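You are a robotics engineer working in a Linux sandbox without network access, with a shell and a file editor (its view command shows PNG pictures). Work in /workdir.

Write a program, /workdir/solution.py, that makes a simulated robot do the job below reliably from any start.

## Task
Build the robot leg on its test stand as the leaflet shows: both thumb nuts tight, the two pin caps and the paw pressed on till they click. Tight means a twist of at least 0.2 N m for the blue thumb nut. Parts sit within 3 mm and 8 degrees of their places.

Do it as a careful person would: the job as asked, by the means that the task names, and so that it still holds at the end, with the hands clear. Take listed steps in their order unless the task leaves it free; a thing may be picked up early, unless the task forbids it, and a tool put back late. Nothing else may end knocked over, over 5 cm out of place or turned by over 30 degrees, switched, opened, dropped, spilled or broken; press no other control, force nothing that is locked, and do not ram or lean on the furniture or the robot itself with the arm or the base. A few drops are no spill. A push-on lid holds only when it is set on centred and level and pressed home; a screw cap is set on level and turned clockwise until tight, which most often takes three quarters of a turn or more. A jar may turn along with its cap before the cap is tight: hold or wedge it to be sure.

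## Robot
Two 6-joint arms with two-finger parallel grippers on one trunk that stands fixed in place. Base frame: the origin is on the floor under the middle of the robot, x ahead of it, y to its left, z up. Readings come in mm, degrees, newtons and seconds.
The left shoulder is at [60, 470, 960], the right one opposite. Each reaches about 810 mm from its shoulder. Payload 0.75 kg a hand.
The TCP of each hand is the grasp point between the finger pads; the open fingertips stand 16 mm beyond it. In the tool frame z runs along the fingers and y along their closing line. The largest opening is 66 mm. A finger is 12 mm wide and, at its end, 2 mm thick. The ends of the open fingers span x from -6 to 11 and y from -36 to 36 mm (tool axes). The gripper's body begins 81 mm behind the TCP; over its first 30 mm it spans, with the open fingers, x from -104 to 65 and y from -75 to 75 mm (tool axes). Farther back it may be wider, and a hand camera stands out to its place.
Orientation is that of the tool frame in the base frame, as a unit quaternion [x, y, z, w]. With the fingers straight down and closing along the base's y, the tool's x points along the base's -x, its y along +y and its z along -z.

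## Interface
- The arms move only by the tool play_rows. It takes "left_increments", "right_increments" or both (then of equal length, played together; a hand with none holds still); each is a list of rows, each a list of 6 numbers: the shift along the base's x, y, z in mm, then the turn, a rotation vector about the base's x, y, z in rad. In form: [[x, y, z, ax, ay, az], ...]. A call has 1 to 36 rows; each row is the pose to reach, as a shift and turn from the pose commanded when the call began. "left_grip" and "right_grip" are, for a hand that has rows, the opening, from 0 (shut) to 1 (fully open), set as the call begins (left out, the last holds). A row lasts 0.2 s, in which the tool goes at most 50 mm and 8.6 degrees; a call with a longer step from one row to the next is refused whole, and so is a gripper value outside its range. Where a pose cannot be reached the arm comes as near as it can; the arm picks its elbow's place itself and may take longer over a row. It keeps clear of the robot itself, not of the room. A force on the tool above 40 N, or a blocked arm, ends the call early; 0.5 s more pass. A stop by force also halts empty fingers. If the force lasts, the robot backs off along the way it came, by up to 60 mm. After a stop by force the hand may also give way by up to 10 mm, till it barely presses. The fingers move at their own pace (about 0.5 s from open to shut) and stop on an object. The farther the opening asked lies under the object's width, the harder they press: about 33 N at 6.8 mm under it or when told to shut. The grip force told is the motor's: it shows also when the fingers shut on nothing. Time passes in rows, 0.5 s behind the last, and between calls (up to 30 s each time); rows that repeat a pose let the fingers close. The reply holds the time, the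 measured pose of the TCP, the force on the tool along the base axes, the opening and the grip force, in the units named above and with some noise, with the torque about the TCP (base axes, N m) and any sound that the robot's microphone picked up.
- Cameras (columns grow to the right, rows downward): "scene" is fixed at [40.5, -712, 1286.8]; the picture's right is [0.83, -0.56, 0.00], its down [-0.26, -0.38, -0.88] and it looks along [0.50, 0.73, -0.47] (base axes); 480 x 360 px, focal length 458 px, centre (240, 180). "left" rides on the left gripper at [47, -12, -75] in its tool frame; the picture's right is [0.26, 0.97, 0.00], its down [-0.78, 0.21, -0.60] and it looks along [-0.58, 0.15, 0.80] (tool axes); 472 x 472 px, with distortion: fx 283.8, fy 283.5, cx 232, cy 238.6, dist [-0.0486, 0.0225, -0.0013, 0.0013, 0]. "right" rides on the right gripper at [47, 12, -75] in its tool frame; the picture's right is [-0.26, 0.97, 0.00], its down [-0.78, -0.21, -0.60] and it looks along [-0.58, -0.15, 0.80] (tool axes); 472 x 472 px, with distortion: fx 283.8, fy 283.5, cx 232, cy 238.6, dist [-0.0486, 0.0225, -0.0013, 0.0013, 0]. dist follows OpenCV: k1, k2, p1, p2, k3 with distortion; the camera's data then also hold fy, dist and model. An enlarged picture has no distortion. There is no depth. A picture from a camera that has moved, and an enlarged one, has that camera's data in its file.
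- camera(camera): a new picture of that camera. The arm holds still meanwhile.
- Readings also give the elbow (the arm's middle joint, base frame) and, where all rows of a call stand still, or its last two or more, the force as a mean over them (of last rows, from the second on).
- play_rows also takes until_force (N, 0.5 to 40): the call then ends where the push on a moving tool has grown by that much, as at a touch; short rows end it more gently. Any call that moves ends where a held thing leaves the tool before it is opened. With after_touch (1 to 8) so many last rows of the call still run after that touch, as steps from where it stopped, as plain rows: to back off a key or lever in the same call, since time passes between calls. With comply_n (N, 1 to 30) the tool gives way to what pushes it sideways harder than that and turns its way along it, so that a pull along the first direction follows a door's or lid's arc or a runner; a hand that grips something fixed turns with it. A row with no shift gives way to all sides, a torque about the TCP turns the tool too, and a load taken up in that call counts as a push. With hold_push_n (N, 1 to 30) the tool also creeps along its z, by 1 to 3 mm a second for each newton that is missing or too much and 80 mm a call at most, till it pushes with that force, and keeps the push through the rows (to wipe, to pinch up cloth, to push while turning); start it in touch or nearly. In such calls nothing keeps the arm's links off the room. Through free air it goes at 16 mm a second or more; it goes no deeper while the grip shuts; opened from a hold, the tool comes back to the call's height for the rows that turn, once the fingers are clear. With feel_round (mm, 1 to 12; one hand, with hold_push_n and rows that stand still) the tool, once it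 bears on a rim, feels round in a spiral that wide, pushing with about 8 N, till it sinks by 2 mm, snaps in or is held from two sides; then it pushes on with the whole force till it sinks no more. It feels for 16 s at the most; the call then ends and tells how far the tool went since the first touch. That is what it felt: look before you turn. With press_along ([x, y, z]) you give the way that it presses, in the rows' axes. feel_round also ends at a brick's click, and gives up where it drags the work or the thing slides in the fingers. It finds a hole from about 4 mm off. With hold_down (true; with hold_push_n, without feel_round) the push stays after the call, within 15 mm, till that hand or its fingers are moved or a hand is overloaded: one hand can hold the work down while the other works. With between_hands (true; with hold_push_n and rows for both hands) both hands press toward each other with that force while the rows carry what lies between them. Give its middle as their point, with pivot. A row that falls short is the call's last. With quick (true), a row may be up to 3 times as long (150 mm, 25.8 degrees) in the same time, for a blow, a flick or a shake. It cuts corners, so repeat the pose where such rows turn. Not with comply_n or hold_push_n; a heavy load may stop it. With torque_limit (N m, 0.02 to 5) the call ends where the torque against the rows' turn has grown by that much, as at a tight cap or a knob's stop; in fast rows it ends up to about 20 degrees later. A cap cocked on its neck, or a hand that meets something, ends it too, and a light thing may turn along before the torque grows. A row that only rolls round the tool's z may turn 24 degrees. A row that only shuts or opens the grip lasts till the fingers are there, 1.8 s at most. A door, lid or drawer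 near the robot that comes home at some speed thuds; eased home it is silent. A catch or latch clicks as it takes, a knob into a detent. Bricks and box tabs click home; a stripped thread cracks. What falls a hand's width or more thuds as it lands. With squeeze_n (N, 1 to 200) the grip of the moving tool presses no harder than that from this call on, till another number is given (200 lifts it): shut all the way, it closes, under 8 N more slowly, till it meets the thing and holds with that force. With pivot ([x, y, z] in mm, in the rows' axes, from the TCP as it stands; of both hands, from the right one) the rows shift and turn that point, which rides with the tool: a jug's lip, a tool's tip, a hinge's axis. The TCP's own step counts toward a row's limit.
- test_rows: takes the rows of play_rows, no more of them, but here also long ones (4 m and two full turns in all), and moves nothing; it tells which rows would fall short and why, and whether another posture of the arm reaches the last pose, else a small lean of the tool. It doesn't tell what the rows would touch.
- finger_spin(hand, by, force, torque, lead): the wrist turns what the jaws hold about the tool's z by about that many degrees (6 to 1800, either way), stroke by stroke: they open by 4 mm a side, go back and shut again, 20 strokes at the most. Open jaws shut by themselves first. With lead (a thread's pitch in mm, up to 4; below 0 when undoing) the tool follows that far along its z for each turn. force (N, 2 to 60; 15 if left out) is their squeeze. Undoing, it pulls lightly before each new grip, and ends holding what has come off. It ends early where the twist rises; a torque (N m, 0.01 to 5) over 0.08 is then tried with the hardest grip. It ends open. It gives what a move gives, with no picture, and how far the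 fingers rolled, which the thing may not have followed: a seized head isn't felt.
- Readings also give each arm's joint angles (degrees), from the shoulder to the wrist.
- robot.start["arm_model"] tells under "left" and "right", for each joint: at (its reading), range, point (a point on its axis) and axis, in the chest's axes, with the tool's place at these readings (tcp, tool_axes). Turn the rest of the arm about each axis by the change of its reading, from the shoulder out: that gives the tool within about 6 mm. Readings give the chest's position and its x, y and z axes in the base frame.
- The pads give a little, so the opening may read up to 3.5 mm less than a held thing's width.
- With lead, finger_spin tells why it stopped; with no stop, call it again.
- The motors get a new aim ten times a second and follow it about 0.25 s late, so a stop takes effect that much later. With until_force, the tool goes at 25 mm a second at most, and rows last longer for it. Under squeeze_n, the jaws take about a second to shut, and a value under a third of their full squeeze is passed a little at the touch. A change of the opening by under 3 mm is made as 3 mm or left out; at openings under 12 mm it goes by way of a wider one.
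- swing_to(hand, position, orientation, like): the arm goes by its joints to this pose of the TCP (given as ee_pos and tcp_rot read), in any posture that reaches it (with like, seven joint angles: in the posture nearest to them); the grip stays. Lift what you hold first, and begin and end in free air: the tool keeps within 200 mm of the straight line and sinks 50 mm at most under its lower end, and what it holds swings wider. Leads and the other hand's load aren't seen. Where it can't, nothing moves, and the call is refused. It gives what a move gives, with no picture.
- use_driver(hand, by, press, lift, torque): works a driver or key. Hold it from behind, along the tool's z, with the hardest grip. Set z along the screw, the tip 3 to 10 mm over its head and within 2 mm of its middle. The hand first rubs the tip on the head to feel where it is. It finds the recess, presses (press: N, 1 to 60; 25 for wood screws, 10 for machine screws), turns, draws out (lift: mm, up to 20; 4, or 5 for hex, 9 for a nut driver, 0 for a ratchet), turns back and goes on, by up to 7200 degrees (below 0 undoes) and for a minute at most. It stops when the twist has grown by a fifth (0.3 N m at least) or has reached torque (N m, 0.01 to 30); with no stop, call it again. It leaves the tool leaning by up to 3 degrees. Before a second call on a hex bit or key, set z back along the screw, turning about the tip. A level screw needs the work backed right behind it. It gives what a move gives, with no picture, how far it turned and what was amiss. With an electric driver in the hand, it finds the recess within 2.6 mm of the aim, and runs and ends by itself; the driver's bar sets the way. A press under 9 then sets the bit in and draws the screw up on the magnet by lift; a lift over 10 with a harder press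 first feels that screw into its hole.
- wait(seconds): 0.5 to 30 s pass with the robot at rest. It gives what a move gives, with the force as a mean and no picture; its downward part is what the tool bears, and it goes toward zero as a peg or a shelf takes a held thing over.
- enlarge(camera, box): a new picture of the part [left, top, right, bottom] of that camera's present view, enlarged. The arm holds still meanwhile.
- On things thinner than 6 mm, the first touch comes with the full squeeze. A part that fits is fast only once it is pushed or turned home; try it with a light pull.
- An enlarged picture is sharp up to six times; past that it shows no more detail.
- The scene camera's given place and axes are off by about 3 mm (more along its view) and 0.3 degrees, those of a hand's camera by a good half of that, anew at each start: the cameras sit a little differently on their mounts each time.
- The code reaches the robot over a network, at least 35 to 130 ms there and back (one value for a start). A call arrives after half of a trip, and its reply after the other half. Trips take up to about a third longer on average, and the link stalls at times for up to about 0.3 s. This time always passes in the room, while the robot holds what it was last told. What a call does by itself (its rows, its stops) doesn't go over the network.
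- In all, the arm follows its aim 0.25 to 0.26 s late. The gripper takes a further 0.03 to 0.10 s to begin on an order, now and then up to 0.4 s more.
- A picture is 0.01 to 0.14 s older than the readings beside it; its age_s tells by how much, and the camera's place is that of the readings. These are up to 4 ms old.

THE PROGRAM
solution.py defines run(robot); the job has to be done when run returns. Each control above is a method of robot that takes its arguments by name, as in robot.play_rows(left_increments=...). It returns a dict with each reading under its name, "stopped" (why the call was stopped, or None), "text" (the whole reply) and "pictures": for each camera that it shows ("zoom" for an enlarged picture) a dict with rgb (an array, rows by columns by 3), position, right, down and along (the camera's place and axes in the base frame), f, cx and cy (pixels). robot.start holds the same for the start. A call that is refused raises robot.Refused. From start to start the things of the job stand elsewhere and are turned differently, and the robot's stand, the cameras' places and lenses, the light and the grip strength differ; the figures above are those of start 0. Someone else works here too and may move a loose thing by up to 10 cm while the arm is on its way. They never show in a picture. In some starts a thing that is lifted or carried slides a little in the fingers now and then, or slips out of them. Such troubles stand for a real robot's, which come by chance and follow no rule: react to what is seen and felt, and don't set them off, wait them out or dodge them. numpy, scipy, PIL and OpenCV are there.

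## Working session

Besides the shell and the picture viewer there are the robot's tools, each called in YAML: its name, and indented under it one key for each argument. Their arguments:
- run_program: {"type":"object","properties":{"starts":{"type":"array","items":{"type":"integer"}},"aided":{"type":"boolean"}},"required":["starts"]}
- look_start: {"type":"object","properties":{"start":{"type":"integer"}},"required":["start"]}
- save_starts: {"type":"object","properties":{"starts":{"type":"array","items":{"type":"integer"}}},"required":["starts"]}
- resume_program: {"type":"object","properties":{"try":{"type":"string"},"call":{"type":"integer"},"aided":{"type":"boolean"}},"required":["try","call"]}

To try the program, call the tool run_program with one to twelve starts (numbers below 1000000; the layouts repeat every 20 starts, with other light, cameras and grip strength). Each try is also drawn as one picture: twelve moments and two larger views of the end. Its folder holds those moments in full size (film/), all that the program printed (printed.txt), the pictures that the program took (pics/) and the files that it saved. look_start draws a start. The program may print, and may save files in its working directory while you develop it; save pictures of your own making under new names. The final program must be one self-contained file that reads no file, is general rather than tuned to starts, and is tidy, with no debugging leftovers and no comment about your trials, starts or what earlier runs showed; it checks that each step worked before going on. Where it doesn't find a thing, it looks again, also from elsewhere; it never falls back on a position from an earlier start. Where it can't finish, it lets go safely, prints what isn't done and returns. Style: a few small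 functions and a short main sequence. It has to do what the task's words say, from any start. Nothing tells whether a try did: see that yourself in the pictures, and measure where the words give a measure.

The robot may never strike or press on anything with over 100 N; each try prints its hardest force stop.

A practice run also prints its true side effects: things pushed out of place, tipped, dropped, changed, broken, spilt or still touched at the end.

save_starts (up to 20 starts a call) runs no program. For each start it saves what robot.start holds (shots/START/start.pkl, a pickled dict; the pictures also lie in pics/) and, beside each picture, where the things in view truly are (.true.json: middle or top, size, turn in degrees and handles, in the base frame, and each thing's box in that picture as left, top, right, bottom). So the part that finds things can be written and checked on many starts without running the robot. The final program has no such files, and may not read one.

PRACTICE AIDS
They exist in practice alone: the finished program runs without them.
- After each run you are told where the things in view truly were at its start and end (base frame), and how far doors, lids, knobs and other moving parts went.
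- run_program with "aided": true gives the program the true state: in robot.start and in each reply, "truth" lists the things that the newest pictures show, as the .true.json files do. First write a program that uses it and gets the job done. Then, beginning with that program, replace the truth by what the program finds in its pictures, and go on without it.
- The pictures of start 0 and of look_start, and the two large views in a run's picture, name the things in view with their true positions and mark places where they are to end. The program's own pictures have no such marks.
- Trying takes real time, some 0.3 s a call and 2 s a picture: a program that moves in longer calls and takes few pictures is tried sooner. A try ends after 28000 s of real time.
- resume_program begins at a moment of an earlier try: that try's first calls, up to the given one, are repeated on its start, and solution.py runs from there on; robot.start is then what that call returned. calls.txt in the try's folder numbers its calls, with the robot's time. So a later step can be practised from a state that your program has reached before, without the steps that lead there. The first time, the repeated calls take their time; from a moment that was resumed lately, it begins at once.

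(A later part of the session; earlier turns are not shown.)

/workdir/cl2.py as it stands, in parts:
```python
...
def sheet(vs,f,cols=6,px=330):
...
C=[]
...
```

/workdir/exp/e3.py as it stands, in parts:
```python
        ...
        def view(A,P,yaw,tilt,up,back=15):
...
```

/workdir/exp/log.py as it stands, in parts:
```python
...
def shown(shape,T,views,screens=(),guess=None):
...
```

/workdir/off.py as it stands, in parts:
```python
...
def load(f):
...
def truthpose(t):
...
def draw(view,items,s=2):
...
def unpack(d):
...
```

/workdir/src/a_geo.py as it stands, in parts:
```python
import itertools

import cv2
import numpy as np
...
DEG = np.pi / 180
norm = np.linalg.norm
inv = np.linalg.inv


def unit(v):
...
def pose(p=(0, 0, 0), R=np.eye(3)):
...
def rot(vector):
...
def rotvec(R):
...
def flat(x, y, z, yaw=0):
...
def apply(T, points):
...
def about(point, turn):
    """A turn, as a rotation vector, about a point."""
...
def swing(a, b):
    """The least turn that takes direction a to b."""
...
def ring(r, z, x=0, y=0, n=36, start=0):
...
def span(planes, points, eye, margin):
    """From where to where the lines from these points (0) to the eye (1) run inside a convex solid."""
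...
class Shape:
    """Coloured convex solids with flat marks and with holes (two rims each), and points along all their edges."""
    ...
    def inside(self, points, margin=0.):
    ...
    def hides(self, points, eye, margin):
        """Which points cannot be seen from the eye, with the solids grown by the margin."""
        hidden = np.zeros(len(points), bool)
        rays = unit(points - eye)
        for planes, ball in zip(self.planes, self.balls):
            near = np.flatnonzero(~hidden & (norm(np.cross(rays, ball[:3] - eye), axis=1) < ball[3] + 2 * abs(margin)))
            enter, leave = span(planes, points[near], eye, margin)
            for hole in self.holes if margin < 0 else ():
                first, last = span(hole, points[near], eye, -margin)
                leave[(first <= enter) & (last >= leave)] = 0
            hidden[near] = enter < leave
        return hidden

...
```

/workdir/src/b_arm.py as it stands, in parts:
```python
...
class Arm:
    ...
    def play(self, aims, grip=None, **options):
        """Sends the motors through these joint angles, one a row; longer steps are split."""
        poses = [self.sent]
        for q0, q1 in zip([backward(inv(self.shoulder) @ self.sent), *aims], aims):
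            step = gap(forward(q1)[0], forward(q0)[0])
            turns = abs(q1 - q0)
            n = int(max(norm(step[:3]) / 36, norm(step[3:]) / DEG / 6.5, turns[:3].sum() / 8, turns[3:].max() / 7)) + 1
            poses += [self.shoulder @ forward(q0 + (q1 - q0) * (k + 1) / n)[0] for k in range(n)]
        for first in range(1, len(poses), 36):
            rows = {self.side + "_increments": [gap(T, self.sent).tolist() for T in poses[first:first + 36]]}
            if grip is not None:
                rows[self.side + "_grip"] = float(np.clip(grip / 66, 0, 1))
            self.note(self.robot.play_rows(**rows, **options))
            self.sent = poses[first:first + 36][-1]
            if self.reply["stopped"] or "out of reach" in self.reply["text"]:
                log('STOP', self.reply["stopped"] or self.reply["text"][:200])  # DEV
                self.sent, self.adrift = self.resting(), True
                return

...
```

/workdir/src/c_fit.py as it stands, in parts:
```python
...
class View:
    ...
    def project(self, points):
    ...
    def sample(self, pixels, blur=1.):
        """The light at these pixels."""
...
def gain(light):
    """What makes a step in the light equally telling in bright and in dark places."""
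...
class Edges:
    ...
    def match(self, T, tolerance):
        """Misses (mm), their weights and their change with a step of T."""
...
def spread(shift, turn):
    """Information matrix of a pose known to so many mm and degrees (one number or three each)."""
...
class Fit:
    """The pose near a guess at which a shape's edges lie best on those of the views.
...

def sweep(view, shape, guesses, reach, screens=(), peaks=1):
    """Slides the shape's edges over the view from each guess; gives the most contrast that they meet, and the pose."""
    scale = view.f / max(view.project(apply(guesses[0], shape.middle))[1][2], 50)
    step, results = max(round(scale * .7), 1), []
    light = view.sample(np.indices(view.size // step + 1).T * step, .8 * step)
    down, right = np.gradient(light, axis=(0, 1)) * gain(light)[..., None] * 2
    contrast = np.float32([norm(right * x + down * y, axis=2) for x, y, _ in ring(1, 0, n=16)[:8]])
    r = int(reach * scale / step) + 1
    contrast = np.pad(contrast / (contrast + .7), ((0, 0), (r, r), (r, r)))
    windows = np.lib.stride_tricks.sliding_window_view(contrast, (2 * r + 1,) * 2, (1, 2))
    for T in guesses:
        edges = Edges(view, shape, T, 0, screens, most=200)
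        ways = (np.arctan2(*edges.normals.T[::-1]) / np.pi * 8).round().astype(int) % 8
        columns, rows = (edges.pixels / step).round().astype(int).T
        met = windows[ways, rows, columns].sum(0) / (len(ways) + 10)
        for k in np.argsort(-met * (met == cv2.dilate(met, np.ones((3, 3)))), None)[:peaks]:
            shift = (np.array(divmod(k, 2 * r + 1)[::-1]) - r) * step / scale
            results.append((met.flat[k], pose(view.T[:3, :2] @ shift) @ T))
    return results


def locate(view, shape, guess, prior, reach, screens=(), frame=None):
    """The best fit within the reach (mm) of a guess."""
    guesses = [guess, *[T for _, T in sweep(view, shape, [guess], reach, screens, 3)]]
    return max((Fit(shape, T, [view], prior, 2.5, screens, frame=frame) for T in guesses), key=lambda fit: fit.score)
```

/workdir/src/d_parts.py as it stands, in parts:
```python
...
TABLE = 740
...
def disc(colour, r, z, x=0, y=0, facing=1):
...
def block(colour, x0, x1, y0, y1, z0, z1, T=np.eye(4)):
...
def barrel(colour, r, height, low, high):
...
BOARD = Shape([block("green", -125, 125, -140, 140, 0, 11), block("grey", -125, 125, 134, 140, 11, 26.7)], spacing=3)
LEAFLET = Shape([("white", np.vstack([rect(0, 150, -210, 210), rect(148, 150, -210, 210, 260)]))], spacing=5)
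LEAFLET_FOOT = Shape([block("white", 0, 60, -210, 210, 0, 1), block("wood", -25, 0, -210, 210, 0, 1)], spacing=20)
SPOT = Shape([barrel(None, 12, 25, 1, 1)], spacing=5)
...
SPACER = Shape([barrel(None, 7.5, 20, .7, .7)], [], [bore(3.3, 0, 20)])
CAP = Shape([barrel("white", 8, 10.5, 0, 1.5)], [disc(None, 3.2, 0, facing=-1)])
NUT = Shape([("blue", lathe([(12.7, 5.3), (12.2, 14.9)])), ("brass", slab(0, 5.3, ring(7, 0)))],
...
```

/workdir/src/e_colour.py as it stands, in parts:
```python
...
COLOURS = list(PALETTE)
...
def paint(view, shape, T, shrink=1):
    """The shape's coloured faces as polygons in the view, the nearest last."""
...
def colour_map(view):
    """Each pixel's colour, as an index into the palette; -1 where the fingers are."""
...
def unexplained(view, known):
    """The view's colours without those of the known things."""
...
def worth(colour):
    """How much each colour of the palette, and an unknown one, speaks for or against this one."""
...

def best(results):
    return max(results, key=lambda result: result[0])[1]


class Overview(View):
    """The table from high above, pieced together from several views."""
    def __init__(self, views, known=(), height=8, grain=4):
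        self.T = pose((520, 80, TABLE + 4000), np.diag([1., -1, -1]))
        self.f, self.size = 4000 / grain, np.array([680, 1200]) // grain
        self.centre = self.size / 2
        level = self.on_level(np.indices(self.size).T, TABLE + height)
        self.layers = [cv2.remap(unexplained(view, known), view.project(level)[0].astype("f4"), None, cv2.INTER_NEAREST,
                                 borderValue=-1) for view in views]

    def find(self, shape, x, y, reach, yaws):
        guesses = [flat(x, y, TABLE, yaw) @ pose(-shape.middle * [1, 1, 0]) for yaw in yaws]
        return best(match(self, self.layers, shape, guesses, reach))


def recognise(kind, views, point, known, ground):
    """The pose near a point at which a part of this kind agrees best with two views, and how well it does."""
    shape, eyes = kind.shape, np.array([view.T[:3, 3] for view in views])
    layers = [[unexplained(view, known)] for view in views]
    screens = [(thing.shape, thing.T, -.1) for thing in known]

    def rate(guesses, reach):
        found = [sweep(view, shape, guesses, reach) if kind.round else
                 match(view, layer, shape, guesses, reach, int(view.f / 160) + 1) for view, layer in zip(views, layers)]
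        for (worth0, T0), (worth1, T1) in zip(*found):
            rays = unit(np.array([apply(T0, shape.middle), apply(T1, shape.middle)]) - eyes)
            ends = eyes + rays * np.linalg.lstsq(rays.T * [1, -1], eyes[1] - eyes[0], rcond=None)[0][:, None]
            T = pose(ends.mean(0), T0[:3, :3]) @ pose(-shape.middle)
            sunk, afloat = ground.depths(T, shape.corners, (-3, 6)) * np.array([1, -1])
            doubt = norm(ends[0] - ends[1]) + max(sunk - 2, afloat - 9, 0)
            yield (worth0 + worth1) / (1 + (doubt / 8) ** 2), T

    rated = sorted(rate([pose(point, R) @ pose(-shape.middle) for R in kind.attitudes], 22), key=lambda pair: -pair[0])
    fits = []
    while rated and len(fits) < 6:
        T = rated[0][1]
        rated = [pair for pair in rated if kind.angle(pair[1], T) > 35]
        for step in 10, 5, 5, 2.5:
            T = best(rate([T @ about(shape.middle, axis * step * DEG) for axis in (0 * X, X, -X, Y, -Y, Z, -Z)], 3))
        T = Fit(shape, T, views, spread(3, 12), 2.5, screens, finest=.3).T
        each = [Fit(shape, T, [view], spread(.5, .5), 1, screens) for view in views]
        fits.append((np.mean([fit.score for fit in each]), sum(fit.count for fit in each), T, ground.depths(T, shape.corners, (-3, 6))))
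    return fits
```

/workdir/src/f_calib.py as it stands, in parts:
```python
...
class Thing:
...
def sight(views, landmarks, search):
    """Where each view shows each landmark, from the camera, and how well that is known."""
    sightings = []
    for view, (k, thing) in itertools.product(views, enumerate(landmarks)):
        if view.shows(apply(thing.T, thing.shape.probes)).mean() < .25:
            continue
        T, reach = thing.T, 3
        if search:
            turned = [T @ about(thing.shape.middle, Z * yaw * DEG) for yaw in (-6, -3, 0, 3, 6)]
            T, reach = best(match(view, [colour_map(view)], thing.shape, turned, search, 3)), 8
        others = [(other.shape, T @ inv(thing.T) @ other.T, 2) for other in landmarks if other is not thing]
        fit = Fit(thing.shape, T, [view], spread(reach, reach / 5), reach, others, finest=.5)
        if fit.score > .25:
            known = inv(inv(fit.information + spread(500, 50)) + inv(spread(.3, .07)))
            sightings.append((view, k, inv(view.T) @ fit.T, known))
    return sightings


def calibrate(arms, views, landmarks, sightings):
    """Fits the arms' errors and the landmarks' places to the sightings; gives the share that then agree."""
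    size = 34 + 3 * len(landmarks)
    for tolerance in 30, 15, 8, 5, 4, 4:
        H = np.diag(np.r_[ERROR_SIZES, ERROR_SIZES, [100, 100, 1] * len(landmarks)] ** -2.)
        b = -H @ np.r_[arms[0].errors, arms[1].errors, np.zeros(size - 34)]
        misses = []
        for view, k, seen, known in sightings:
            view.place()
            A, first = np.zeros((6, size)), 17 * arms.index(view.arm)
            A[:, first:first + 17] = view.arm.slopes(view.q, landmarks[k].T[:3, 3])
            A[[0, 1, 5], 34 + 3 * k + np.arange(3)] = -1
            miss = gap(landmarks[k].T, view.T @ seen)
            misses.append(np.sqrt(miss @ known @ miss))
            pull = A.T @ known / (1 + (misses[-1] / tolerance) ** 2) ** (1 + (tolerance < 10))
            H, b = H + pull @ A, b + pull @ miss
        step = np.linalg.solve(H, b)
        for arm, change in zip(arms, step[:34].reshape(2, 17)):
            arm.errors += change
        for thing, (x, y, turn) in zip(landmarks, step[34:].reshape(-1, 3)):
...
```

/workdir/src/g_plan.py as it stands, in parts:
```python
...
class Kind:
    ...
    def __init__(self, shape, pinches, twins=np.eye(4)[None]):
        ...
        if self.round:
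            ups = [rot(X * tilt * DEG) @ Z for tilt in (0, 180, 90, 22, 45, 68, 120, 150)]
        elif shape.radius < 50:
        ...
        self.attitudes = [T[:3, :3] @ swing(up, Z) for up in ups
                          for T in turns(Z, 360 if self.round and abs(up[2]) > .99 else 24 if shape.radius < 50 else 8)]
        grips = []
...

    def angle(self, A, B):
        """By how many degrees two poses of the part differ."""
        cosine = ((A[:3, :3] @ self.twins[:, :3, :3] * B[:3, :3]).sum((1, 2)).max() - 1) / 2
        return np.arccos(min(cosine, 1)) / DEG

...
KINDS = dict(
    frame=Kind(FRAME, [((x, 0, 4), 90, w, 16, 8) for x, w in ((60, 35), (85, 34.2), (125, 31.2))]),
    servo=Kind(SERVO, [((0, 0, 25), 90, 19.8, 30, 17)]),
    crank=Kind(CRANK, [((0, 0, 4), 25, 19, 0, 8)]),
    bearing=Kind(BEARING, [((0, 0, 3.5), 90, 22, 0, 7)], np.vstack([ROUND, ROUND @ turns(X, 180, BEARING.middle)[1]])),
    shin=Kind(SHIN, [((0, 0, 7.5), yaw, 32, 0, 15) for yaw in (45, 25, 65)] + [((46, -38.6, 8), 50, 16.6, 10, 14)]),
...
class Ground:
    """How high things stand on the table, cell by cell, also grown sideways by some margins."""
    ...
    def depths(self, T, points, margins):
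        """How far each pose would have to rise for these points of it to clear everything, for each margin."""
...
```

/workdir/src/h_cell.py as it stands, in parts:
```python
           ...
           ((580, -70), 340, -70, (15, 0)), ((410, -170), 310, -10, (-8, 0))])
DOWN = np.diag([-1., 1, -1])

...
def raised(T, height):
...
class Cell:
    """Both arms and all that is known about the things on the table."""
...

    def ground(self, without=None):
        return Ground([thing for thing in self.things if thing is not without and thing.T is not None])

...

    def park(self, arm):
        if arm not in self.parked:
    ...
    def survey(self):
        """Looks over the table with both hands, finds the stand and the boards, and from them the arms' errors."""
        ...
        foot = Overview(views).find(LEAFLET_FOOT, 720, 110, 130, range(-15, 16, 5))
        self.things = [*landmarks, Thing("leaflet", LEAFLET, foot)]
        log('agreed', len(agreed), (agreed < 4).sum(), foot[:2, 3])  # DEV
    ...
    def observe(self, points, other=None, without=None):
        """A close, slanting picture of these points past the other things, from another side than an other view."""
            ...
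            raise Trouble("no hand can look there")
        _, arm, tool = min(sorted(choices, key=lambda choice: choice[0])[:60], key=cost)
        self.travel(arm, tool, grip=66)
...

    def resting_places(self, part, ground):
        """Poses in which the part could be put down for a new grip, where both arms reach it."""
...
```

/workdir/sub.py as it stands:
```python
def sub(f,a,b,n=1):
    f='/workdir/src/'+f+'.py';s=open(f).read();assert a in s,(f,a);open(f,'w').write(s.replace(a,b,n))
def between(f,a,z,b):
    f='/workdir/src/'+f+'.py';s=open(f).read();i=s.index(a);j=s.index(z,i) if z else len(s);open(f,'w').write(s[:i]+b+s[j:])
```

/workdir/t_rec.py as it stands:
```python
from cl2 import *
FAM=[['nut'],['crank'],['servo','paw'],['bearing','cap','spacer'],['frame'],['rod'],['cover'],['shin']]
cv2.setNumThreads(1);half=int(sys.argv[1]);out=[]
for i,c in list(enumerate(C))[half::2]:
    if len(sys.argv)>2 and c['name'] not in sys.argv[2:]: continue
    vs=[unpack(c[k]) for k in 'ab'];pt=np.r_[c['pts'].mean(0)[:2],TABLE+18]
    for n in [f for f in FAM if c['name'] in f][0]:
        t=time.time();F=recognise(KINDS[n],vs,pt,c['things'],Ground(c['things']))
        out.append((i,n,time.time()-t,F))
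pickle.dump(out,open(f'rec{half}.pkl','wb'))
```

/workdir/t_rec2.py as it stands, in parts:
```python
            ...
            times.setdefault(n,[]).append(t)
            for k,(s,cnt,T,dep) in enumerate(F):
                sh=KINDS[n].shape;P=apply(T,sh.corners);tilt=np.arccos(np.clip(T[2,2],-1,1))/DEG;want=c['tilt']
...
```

View /workdir/v/a.png

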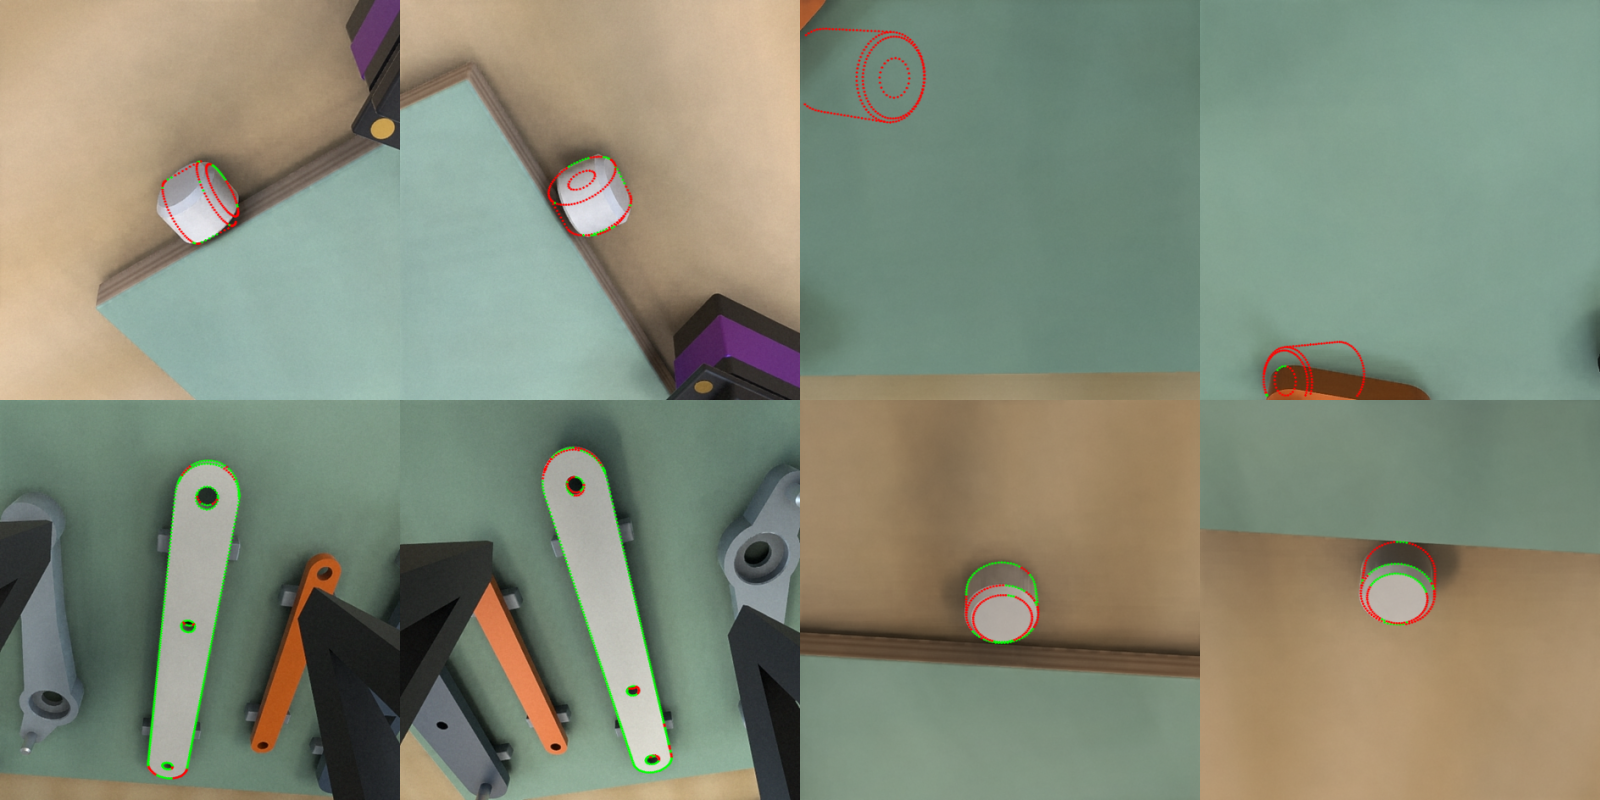

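```bash
cd /workdir && python - <<'E'
from sub import *
sub('c_fit','''def sweep(view, shape, guesses, reach, screens=(), peaks=1):
    """Slides the shape's edges over the view from each guess; gives the most contrast that they meet, and the pose."""''','''def sweep(view, shape, guesses, reach, screens=()):
    """Slides the shape's edges over the view from each guess; gives the three best contrasts met, with their poses."""''')
between('c_fit','        for k in np.argsort(-met','    return results','''        peaks = np.argsort(-met * (met == cv2.dilate(met, np.ones((3, 3)))), None)[:3]
        shifts = (np.c_[divmod(peaks, 2 * r + 1)[::-1]] - r) * step / scale
        results.append([(met.flat[k], pose(view.T[:3, :2] @ shift) @ T) for k, shift in zip(peaks, shifts)])
''')
sub('c_fit','[guess], reach, screens, 3)]]','[guess], reach, screens)[0]]]')
sub('g_plan','np.arccos(min(cosine, 1))','np.arccos(np.clip(cosine, -1, 1))')
sub('d_parts','CAP = Shape([barrel("white", 8, 10.5, 0, 1.5)], [disc(None, 3.2, 0, facing=-1)])','CAP = Shape([barrel("white", 8, 10.5, 0, 1.5)], [disc(None, 3.2, 0, facing=-1)] * 4)')
between('e_colour','def recognise(',None,'''def recognise(kind, views, point, known, ground):
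    """How well a part of this kind, somewhere near a point, can agree with two views, and at which pose."""
    shape, eyes = kind.shape, np.array([view.T[:3, 3] for view in views])
    layers = [[unexplained(view, known)] for view in views]
    screens = [(thing.shape, thing.T, -.1) for thing in known]

    def unsupported(T):
        sunk, afloat = ground.depths(T, shape.corners, (-3, 6)) * np.array([1, -1])
        return max(sunk - 3, afloat - 9, 0)

    def cross(one, other):
        rays = unit(np.array([apply(T, shape.middle) for _, T in (one, other)]) - eyes)
        ends = eyes + rays * np.linalg.lstsq(rays.T * [1, -1], eyes[1] - eyes[0], rcond=None)[0][:, None]
        T = pose(ends.mean(0), one[1][:3, :3]) @ pose(-shape.middle)
        return (one[0] + other[0]) / (1 + (norm(ends[0] - ends[1]) + unsupported(T)) ** 2 / 64), T

    def rate(guesses, reach):
        found = [sweep(view, shape, guesses, reach) if kind.round else
                 zip(match(view, layer, shape, guesses, reach, int(view.f / 160) + 1)) for view, layer in zip(views, layers)]
        return sorted([max(itertools.starmap(cross, itertools.product(*pair)), key=first) for pair in zip(*found)], key=first)

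    def polish(T, turn, bonus):
        T = Fit(shape, T, views, spread(3, turn), 2.5, screens, finest=.3).T
        score = np.mean([Fit(shape, T, [view], spread(1, .5), 1.5, screens).score for view in views])
        return score * bonus / (1 + unsupported(T) / 4), T

    rated, fits = rate([pose(point, R) @ pose(-shape.middle) for R in kind.attitudes], 22), []
    while rated and len(fits) < 12:
        T = rated[-1][1]
        rated = [pair for pair in rated if kind.angle(pair[1], T) > 35]
        for step in 10, 5, 5, 2.5:
            T = rate([T @ about(shape.middle, axis * step * DEG) for axis in (0 * X, X, -X, Y, -Y, Z, -Z)], 3)[-1][1]
        fits.append(polish(T, 12, 1))
        T = fits[-1][1]
        if abs(T[2, 2]) > .985:
            level = about(apply(T, shape.middle), rotvec(swing(T[:3, 2] * np.sign(T[2, 2]), Z))) @ T
            fits.append(polish(level, (.01, .01, 3), 1.15))
    return fits
''')
sub('e_colour','''def best(results):
    return max(results, key=lambda result: result[0])[1]


''','')
sub('e_colour','return best(match(self, self.layers, shape, guesses, reach))','return max(match(self, self.layers, shape, guesses, reach), key=first)[1]')
sub('f_calib','best(match(view, [colour_map(view)], thing.shape, turned, search, 3)), 8','max(match(view, [colour_map(view)], thing.shape, turned, search, 3), key=first)[1], 8')
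sub('a_geo','inv = np.linalg.inv\n','inv = np.linalg.inv\nfirst = operator.itemgetter(0)\n')
sub('a_geo','import itertools\n','import itertools\nimport operator\n')
sub('a_geo','''first, last = span(hole, points[near], eye, -margin)
                leave[(first <= enter) & (last >= leave)] = 0''','''start, end = span(hole, points[near], eye, -margin)
                leave[(start <= enter) & (end >= leave)] = 0''')
s=open('src/b_arm.py').read().replace('for first in','for k in').replace('poses[first:first + 36]','poses[k:k + 36]');open('src/b_arm.py','w').write(s)
s=open('src/f_calib.py').read().replace('A, first =','A, column =').replace('first:first + 17','column:column + 17');open('src/f_calib.py','w').write(s)
sub('h_cell','sorted(choices, key=lambda choice: choice[0])','sorted(choices, key=first)')
s=open('/workdir/t_rec2.py').read().replace("(s,cnt,T,dep) in enumerate(F):","(s,T) in enumerate(F):\n                dep=[0];cnt=0");open('/workdir/t_rec2.py','w').write(s)
E
export OMP_NUM_THREADS=1; time (python t_rec.py 0 & python t_rec.py 1; wait) 2>&1 | tail -5; python t_rec2.py | cut -c1-170 | head -40
```

```text
53 54 spacer 0 [((0.56), 'spacer', 1, 0, 0, 0), ((0.65), 'bearing', 1, 0, 0, 0)]
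62 57 crank 0 [((0.01), 'crank', 6, 122, 0, 0)]
71 57 cap 90 [((0.13), 'cap', 7, 89, 0, 0), ((0.18), 'cap', 5, 62, 0, 0)]
82 59 spacer 0 [((0.05), 'spacer', 3, 44, 0, 0)]
86 59 cap 90 [((0.1), 'cap', 11, 86, 0, 0), ((0.25), 'cap', 2, 81, 0, 0)]
frame 4.0 .62/.12#0 .57/.12#0 .63/.13#0 .58/.12#0 .62/.13#0 .59/.13#0
servo 8.7 .51/.18#0 .53/.15#0 .47/.26#0 .47/.20#0 .50/.15#0 .38/.22#4
crank 4.8 .75/.09#0 .63/.16#0 .68/.21#1 .77/.14#0 .76/.12#0
bearing 2.3 .63/.27#0 .64/.26#0 .61/.26#0 .49/.22#0 .66/.26#0 .68/.23#0 .68/.27#0 .64/.24#0 .66/.27#0 .65/.23#0 .67/.25#0 .66/.32#0
shin 3.9 .58/.16#0 .58/.16#0 .55/.15#0 .52/.14#0 .49/.06#0 .61/.06#0
rod 3.2 .89/.60#0 .88/.32#0 .90/.29#0 .76/.38#0 .73/.38#0 .91/.21#0
spacer 1.8 .64/.20#0 .63/.22#0 .44/.10#1 .54/.22#0 .64/.27#0 .57/.24#0 .58/.21#0 .53/.20#0 .55/.21#0 .64/.19#0
cover 3.6 .73/.05#0 .90/.53#0 .89/.19#0 .69/.40#0 .75/.18#0 .84/.72#0
cap 1.8 .64/.24#0 .67/.22#0 .59/.25#0 .62/.22#0 .72/.39#0 .62/.23#0 .63/.15#0 .59/.22#0 .52/.15#0 .65/.18#0
nut 2.2 .61/.13#0 .57/.14#0 .53/.18#0 .57/.19#0 .62/.20#0 .56/.18#0 .41/.20#0 .52/.18#0 .61/.21#0 .59/.18#0 .66/.21#0 .63/.20#0
paw 1.9 .64/.36#0 .50/.24#0 .62/.41#0 .58/.38#0 .46/.32#1 .58/.43#0
real	4m5.744s
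user	8m3.311s
sys	0m1.354s
```

```bash
cd /workdir && cat > dbg.py <<'E'
from cl2 import *
ims=[]
for i in (71,86):
    c=C[i];vs=[unpack(c[k]) for k in 'ab'];sc=[(t.shape,t.T,-.1) for t in c['things']];K=KINDS['cap']
    F=max((Fit(CAP,pose(c['t']['centre'],rot(Z*a*DEG)@rot(X*90*DEG))@pose(-CAP.middle),vs,spread(3,12),2.5,sc) for a in range(0,360,20)),key=lambda f:f.score);print(F.score,F.T[:3,2],apply(F.T,CAP.middle))
    pt=np.r_[c['pts'].mean(0)[:2],TABLE+18];G=[pose(pt,R)@pose(-CAP.middle) for R in K.attitudes];k=np.argmin([K.angle(g,F.T) for g in G]);print('nearest',K.angle(G[k],F.T))
    for v in vs:
        r=sweep(v,CAP,G,22);b=np.array([x[0][0] for x in r]);print('true',[round(x[0],2) for x in r[k]],'exact',[round(x[0],2) for x in sweep(v,CAP,[F.T],3)[0]],'rank',(b>b[k]).sum(),b.max())
        ims+=[draw(v,[(CAP,F.T)],1)[118:354,118:354],draw(v,[(CAP,r[b.argmax()][0][1])],1)]
sheet(ims,'v/a.png',4,330)
E
python dbg.py 2>&1 | sed 's/np.float..//g'
```

```text
0.16171482323122974 [-1.   -0.01 -0.04] [ 356.08 -235.41  748.12]
nearest 5.992797989218145
true [(0.65), (0.48), (0.46)] exact [(0.68), (0.56), (0.59)] rank 17 0.69869083
true [(0.64), (0.5), (0.5)] exact [(0.67), (0.35), (0.41)] rank 28 0.7472672
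0.21554746376938622 [-0.2  -0.98 -0.01] [ 577.98 -374.7   747.71]
nearest 2.518008702460871
true [(0.57), (0.48), (0.45)] exact [(0.61), (0.44), (0.2)] rank 16 0.67715585
true [(0.61), (0.52), (0.48)] exact [(0.61), (0.46), (0.45)] rank 12 0.6531632
```

View /workdir/v/a.png

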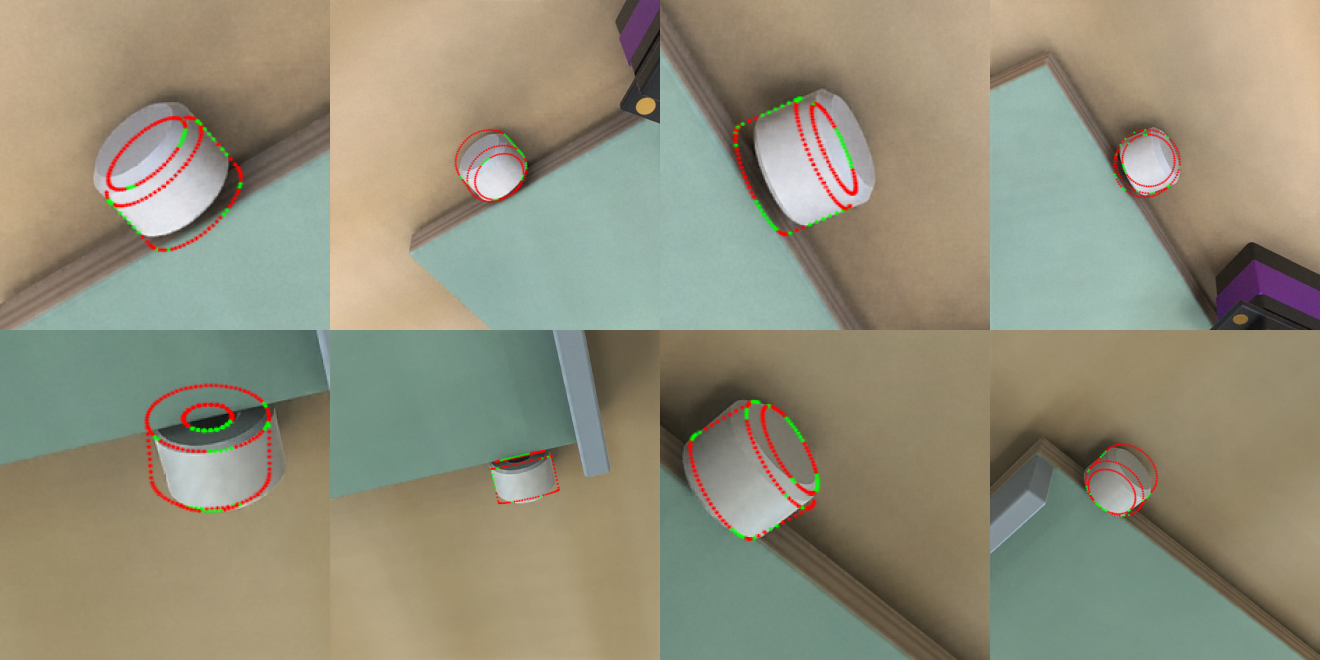

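```bash
cd /workdir && python - <<'E'
from sub import *
between('c_fit','def sweep(','    windows =','''def ridges(view, step):
    """For eight directions, how near each step-th pixel lies to an edge across that direction."""
    light, ways = view.sample(np.indices(view.size // step + 1).T * step, .6 * step), ring(1, 0, n=16)[:8, :2]
    down, right = np.gradient(light, axis=(0, 1)) * gain(light)[..., None] * 2
    contrasts = np.float32([norm(right * x + down * y, axis=2) for x, y in ways])
    for contrast, way in zip(contrasts, ways.round().astype(int)):
        top = np.max([np.roll(contrast, way, (1, 0)), np.roll(contrast, -way, (1, 0)), .9 * contrasts.max(0)], 0)
        strength = (contrast - .1).clip(0) * (contrast >= top)
        yield cv2.GaussianBlur(strength / (strength + .4), (0, 0), 1.2) * 3


def sweep(view, shape, guesses, reach, screens=()):
    """Slides the shape's edges over the view from each guess; gives the three best agreements, with their poses."""
    scale = view.f / max(view.project(apply(guesses[0], shape.middle))[1][2], 50)
    step, results = max(round(scale / 2), 1), []
    r = int(reach * scale / step) + 1
    if (step, "ridges") not in view.blurred:
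        view.blurred[step, "ridges"] = list(ridges(view, step))
    contrast = np.pad(view.blurred[step, "ridges"], ((0, 0), (r, r), (r, r)))
''')
sub('g_plan','(0, 180, 90, 22, 45, 68, 120, 150)','(0, 180, 90, 20, 40, 65, 120, 150)')
sub('g_plan','else 24 if shape.radius < 50','else 20 if shape.radius < 50')
sub('e_colour','sweep(view, shape, guesses, reach) if','sweep(view, shape, guesses, reach, screens if reach < 9 else ()) if')
E
sed -i 's/vs,spread(3,12),2.5,sc) for a/vs,spread(3,12),5,sc) for a/' dbg.py; python dbg.py 2>&1 | sed 's/np.float..//g'; export OMP_NUM_THREADS=1; time (python t_rec.py 0 cap spacer bearing nut paw & python t_rec.py 1 cap spacer bearing nut paw; wait) 2>&1 | tail -5; python t_rec2.py | cut -c1-170 | head -40
```

```text
0.2300041276698805 [ 0.97 -0.08  0.22] [ 354.39 -235.08  750.3 ]
nearest 13.248383735771236
true [(0.43), (0.42), (0.42)] exact [(0.4), (0.26), (0.23)] rank 43 0.7988805
true [(0.41), (0.41), (0.4)] exact [(0.48), (0.47), (0.38)] rank 30 0.71174324
0.37561152723531027 [-0.07 -1.    0.  ] [ 579.17 -374.73  748.25]
nearest 5.989509413525514
true [(0.33), (0.22), (0.19)] exact [(0.32), (0.11), (0.09)] rank 27 0.57410276
true [(0.62), (0.23), (0.22)] exact [(0.6), (0.19), (0.21)] rank 2 0.7528249
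82 59 spacer 0 [((0.25), 'cap', 2, 137, 0, 0)]
bearing 2.5 .63/.27#0 .64/.24#0 .61/.23#0 .49/.21#0 .66/.24#0 .68/.24#0 .68/.28#0 .64/.25#0 .66/.27#0 .66/.23#0 .67/.27#0 .66/.28#0
spacer 2.1 .64/.19#0 .63/.23#0 .44/.31#0 .54/.22#0 .65/.24#0 .57/.17#0 .58/.25#0 .56/.22#0 .53/.21#0 .55/.18#0 .64/.26#0
cap 1.9 .64/.39#0 .67/.17#0 .59/.36#0 .62/.38#0 .71/.39#0 .62/.39#0 .63/.39#0 .59/.38#0 .52/.29#0 .58/.27#6 .66/.41#0 .44/.32#0
nut 2.4 .61/.33#0 .57/.26#0 .52/.25#0 .57/.29#0 .62/.20#0 .56/.18#0 .40/.15#0 .52/.18#0 .61/.20#0 .59/.33#0 .66/.21#0 .64/.20#0
paw 2.1 .64/.36#0 .50/.25#0 .61/.42#0 .58/.38#0 .46/.32#1 .59/.43#0
real	2m46.740s
user	5m29.685s
sys	0m0.915s
```

```bash
cd /workdir && python - <<'E'
from sub import *
sub('e_colour','''            fits.append(polish(level, (.01, .01, 3), 1.15))
    return fits''','''            fits.append(polish(level, (.01, .01, 3), 1.15))
    return max(fits, key=first)''')
sub('d_parts','LEAFLET = ','''CRADLES = Shape([block("grey", x - 4, x + 4, y + a * s, y + b * s, 11, z) for y, end, half in ((-102, 65, 16), (-44, 40, 7), (12, 60, 12.5))
                 for x in (end, -end) for a, b, z in ((0, half + 9, 19), (half + 2, half + 9, 24)) for s in (1, -1)], spacing=9)
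LEAFLET = ''')
sub('h_cell','''        self.things = [*landmarks, Thing("leaflet", LEAFLET, foot)]''','''        self.things = [*landmarks, Thing("leaflet", LEAFLET, foot), Thing("cradles", CRADLES, self.boards[0].T)]''')
between('h_cell','    def ground(','    def park(','''    def known(self, without=None):
        return [thing for thing in self.things if thing is not without and thing.T is not None]

    def ground(self, without=None):
        return Ground(self.known(without))

    def screens(self, without=None):
        return [(thing.shape, thing.T, -.1) for thing in self.known(without)]

''')
sub('h_cell','''    def resting_places(''','''    def take_stock(self, views):
        """Has a close look at whatever these views show that may be a missing part."""
        ruled_out = []
        for part in [*self.parts] * 3:
            if part.T is None and not part.held:
                yaws = [0] if part.kind.round else range(0, 360, 8)
                T = Overview(views, self.known() + ruled_out, 18, 2).find(part.shape, 520, 80, 600, yaws)
                if not self.identify(part, T):
                    ruled_out.append(Thing("nothing", SPOT, flat(*apply(T, part.shape.middle)[:2], TABLE)))

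    def identify(self, part, T):
        """Looks from two sides at what may be this part at T, and notes which missing part it is and how it lies."""
        point = np.r_[apply(T, part.shape.middle)[:2], TABLE + 18]
        points = ring(28, point[2], *point[:2], 12) if part.shape.radius < 50 else apply(raised(T, 12), part.shape.probes[::5])
        try:
            one = self.observe(points)
            views = one, self.observe(points, one)
        except Trouble:
            return False
        alike = [names for names in LOOK_ALIKES if part.name in names] or [[part.name]]
        missing = {other.name: other for other in self.parts if other.name in alike[0] and other.T is None and not other.held}
        score, T, part = max([(*recognise(other.kind, views, point, self.known(), self.ground()), other)
                              for other in missing.values()], key=first)
        log(shown(part.shape, T, views), 'identify', part.name, round(score, 2), apply(T, part.shape.middle), round(np.arccos(np.clip(T[2, 2], -1, 1)) / DEG))  # DEV
        middle = apply(T, part.shape.middle)
        if score > .3 and not any(other.shape.inside(apply(inv(other.T), [middle]))[0] for other in self.known()):
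            part.T = T
            return True

    def resting_places(''')
sub('h_cell','DOWN = np','LOOK_ALIKES = ("servo", "paw"), ("bearing", "cap", "spacer"), ("shin", "cover", "frame")\nDOWN = np')
E
cat > t_stock.py <<'E'
from cl2 import *
def log(*a): pass
ims=[]
for d in sorted(glob.glob('/workdir/runs/029_*')):
    s=int(d.split('start')[1]);cs=[c for c in C if c['s']==s];views=[unpack(x) for x in pickle.load(open(d+'/survey.pkl','rb'))]
    cell=Cell.__new__(Cell);cell.things=cs[0]['things']+[Thing('cradles',CRADLES,cs[0]['things'][1].T)];cell.parts=[]
    for n in ['frame','shin','cover','rod','servo','crank','paw','nut','nut','bearing','bearing','cap','cap','spacer','spacer']:
        p=Thing(n,KINDS[n].shape);p.kind=KINDS[n];p.held=False;cell.parts.append(p)
    cell.things+=cell.parts;left=list(cs);o=[]
    def identify(part,T):
        m=apply(T,part.shape.middle)[:2];al=([x for x in LOOK_ALIKES if part.name in x] or [[part.name]])[0]
        near=[c for c in left if c['name'] in al and norm(c['t']['centre'][:2]-m)<20]
        if not near: o.append(f'X{part.name}{m.round().astype(int)}');return False
        c=min(near,key=lambda c:norm(c['t']['centre'][:2]-m));left[:]=[x for x in left if x is not c];p=[p for p in cell.parts if p.name==c['name'] and p.T is None][0];p.T=truthpose(c['t']);o.append(f"{c['name'][:2]}{norm(c['t']['centre'][:2]-m):.0f}");return True
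    cell.identify=identify;t=time.time();cell.take_stock(views);print(s,round(time.time()-t),*o,'LEFT',[(c['name'],c['t']['centre'][:2].round()) for c in left])
    if s==53: ims=[draw(v,[(CRADLES,cs[0]['things'][1].T)],1) for v in(unpack(cs[0]['a']),unpack([c for c in cs if c['name']=='rod'][0]['b']),unpack([c for c in cs if c['name']=='cover'][0]['a']))]
sheet(ims,'v/a.png',3,440)
E
python t_stock.py
```

```text
51 28 fr5 sh4 co4 ro4 Xservo[204 545] cr3 pa3 nu5 nu6 Xbearing[190 673] Xbearing[200 618] ca3 Xcap[776 334] Xspacer[185 535] Xspacer[185 647] Xservo[204 404] Xbearing[192 482] Xbearing[224 566] Xcap[ 850 -511] Xspacer[183 401] Xspacer[239 537] Xservo[202 374] Xbearing[208 304] Xbearing[196 322] Xcap[ 820 -511] Xspacer[189 341] Xspacer[185 361] LEFT [('servo', array([ 452., -164.])), ('bearing', array([327.,  30.])), ('bearing', array([ 377., -205.])), ('spacer', array([370., -76.])), ('spacer', array([ 482., -206.])), ('cap', array([ 304., -245.]))]
52 27 fr2 sh5 co5 ro3 se1 cr3 pa1 nu3 Xnut[227 639] Xbearing[186 430] Xbearing[214 444] ca1 ca2 be1 Xspacer[ 851 -511] Xnut[219 533] Xbearing[222 558] Xspacer[795 264] Xspacer[348 675] Xnut[191 537] Xbearing[190 280] Xspacer[185 299] Xspacer[322 675] LEFT [('bearing', array([ 369., -263.])), ('spacer', array([ 296., -186.])), ('spacer', array([ 350., -302.])), ('nut', array([ 621., -259.]))]
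53 29 fr2 sh6 co4 ro5 pa3 cr1 Xnut[318 621] nu2 Xbearing[268 426] Xbearing[218 432] Xcap[ 850 -511] Xcap[ 678 -511] Xspacer[ 690 -241] Xspacer[348 673] Xservo[ 594 -509] nu3 be1 Xbearing[184 188] Xcap[ 706 -511] Xcap[ 734 -511] Xspacer[372 675] Xspacer[396 677] Xservo[ 552 -505] Xbearing[282 180] Xcap[ 762 -511] Xcap[ 818 -511] Xspacer[ 574 -513] Xspacer[420 677] LEFT [('servo', array([ 508., -252.])), ('bearing', array([ 468., -120.])), ('spacer', array([ 571., -128.])), ('spacer', array([ 569., -256.])), ('cap', array([ 383., -153.])), ('cap', array([ 619., -383.]))]
54 32 fr4 sh5 co4 ro2 se1 cr2 pa4 Xnut[270 641] Xnut[193 527] Xbearing[236 424] Xbearing[196 428] Xcap[ 644 -509] Xcap[ 666 -507] Xspacer[841 327] Xspacer[299 673] nu5 Xnut[268 441] be1 Xbearing[272 292] Xcap[ 852 -509] Xcap[ 822 -511] Xspacer[187 553] Xspacer[322 675] Xnut[229 310] Xbearing[272 178] Xcap[ 792 -511] Xcap[ 764 -511] Xspacer[344 675] be3 LEFT [('spacer', array([ 378., -128.])), ('spacer', array([ 554., -246.])), ('cap', array([ 355., -224.])), ('cap', array([ 615., -379.])), ('nut', array([ 615., -106.]))]
57 31 fr7 sh4 co8 ro5 se1 Xcrank[430 -44] pa5 nu3 Xnut[280 417] Xbearing[258 438] Xbearing[264 210] sp3 Xcap[ 850 -511] Xspacer[235 435] Xcrank[428 -44] Xnut[258 633] Xbearing[256 230] Xbearing[190 606] Xcap[ 852 -485] Xcap[ 852 -459] Xspacer[189 637] Xcrank[428 -46] Xnut[193 240] Xbearing[206 218] Xbearing[258 500] Xcap[ 852 -433] Xcap[ 818 -511] Xspacer[237 405] LEFT [('crank', array([ 487., -107.])), ('bearing', array([519., -26.])), ('bearing', array([ 510., -160.])), ('spacer', array([ 429., -107.])), ('cap', array([351., -76.])), ('cap', array([ 357., -236.])), ('nut', array([ 677., -115.]))]
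59 30 fr3 sh4 co4 ro3 Xservo[ 546 -505] cr1 pa2 Xnut[219 527] Xnut[193 266] Xbearing[186 160] Xbearing[220 554] ca1 Xcap[ 850 -509] Xspacer[ 568 -509] Xspacer[ 594 -513] Xservo[ 508 -507] Xnut[231 637] Xnut[191 549] Xbearing[218 626] Xbearing[200 665] Xcap[ 618 -511] Xspacer[ 642 -509] Xspacer[ 666 -509] Xservo[ 466 -509] Xnut[235 443] Xnut[235 176] Xbearing[224 677] Xbearing[224 278] Xcap[ 692 -509] Xspacer[ 488 -509] Xspacer[221 299] LEFT [('servo', array([412., -77.])), ('bearing', array([ 297., -144.])), ('bearing', array([ 512., -181.])), ('spacer', array([ 426., -308.])), ('spacer', array([ 500., -123.])), ('cap', array([ 576., -375.])), ('nut', array([ 633., -189.])), ('nut', array([ 627., -257.]))]
```

View /workdir/v/a.png

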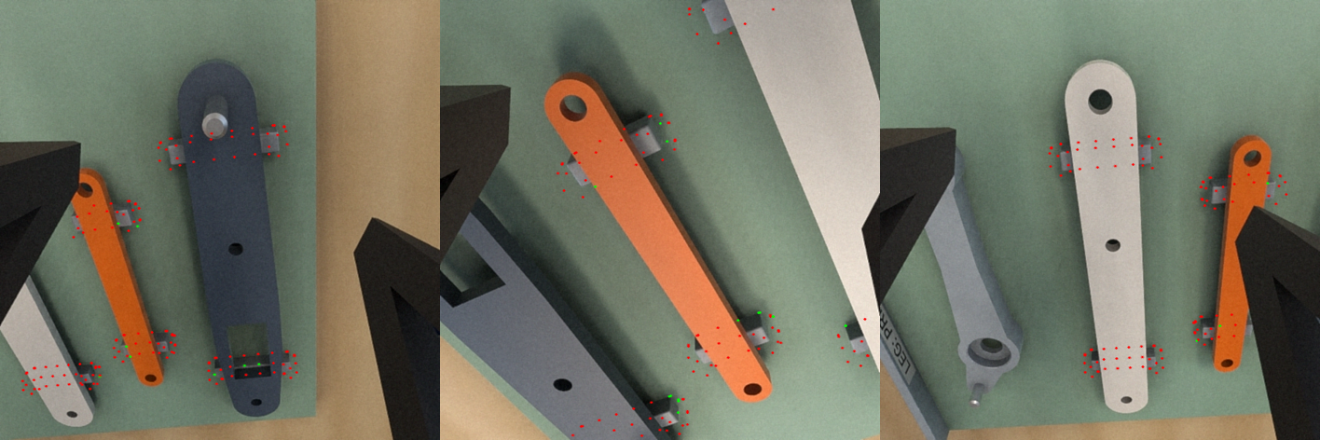

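```bash
cd /workdir && python - <<'E'
from sub import *
between('e_colour','        self.layers = [cv2.remap','    def find','''        self.layers = np.array([cv2.remap(unexplained(view, known), view.project(level)[0].astype("f4"), None,
                                          cv2.INTER_NEAREST, borderValue=-1) for view in views])
        if known:
            bare = (worth("green")[self.layers] ** 2 == 1).sum(0) > (self.layers >= 0).sum(0) / 2
            bare = cv2.morphologyEx(bare.astype("u1"), cv2.MORPH_OPEN, np.ones((9, 9)))
            table = cv2.fillConvexPoly(bare, cv2.convexHull(np.argwhere(bare)[:, ::-1]), 1) if bare.any() else bare
            self.layers[:, (table == 0) | (level[..., 0] > 750)] = COLOURS.index("wood")

''')
E
sed -i '/if s==53/d;/^sheet/d' t_stock.py; python t_stock.py | sed 's/array//g'
```

```text
51 25 fr5 sh4 co4 ro4 pa8 cr3 nu5 nu6 be5 Xbearing[346 400] ca3 Xcap[348 366] Xspacer[534 391] Xspacer[ 456 -159] se7 Xbearing[346 374] ca6 Xspacer[454 393] Xspacer[452 507] Xbearing[460 406] Xspacer[456 535] Xspacer[340 543] LEFT [('bearing', ([327.,  30.])), ('spacer', ([370., -76.])), ('spacer', ([ 482., -206.]))]
52 23 fr2 sh5 co5 ro3 se1 cr3 pa1 nu3 nu4 be1 Xbearing[ 582 -202] ca1 ca2 be1 Xspacer[ 530 -489] Xspacer[ 624 -263] Xspacer[ 618 -253] sp6 Xspacer[468 289] LEFT [('spacer', ([ 296., -186.]))]
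53 27 fr2 sh6 co4 ro5 pa3 cr1 nu2 nu3 be1 be2 Xcap[742 659] Xcap[ 686 -491] Xspacer[ 690 -241] Xspacer[686 373] Xservo[683 325] Xcap[ 714 -491] ca3 Xspacer[716 659] Xspacer[684 345] Xservo[681 299] Xcap[702 657] Xspacer[ 690 -215] Xspacer[ 690 -267] LEFT [('servo', ([ 508., -252.])), ('spacer', ([ 571., -128.])), ('spacer', ([ 569., -256.])), ('cap', ([ 619., -383.]))]
54 30 fr4 sh5 co4 ro2 se1 cr2 pa4 nu5 nu4 be1 be3 Xcap[708 659] Xcap[742 669] Xspacer[ 556 -487] Xspacer[684 665] Xcap[ 690 -483] Xcap[ 662 -483] Xspacer[654 665] Xspacer[632 393] ca11 Xcap[ 524 -246] Xspacer[632 359] Xspacer[604 661] LEFT [('spacer', ([ 378., -128.])), ('spacer', ([ 554., -246.])), ('cap', ([ 355., -224.]))]
57 26 fr7 sh4 co8 ro5 se1 Xcrank[430 -44] pa5 nu3 nu7 Xbearing[264 210] Xbearing[282 300] sp3 ca3 Xspacer[261 230] Xcrank[428 -44] be2 be2 ca3 Xspacer[289 280] Xcrank[428 -46] Xspacer[265 274] LEFT [('crank', ([ 487., -107.])), ('spacer', ([ 429., -107.]))]
59 27 fr3 sh4 co4 ro3 se1 cr1 pa2 Xnut[235 176] nu4 be1 Xbearing[236 266] ca1 ca6 Xspacer[231 194] Xspacer[ 243 -461] nu4 Xbearing[236 288] Xspacer[237 309] Xspacer[ 229 -443] Xbearing[464 410] Xspacer[690 661] Xspacer[662 659] LEFT [('bearing', ([ 297., -144.])), ('spacer', ([ 426., -308.])), ('spacer', ([ 500., -123.]))]
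```

```bash
cd /workdir && python - <<'E'
from cl2 import *
pal=np.array([(90,170,130),(200,160,110),(0,0,0),(255,255,255),(160,160,160),(70,80,100),(0,0,255),(255,120,0),(160,0,200),(220,200,0),(255,0,0)],'f4')
ims=[]
for s in (51,53,54,59):
    cs=[c for c in C if c['s']==s];views=[unpack(x) for x in pickle.load(open(f'runs/029_start{s}/survey.pkl','rb'))]
    o=Overview(views,(),18,2);w=(o.layers>=0)[...,None];im=(pal[o.layers]*w).sum(0)/np.maximum(w.sum(0),1e-3);im[w.sum(0)[...,0]==0]=(255,0,0)
    for t in cs[0]['things'][3:]: cv2.polylines(im,[p for _,p in paint(o,t.shape,t.T)],True,(255,0,255))
    ims.append(im.astype('u1'))
cv2.imwrite('v/a.png',cv2.resize(np.hstack(ims)[...,::-1],None,fx=1.2,fy=1.2))
E
```

```text
(no output)
```

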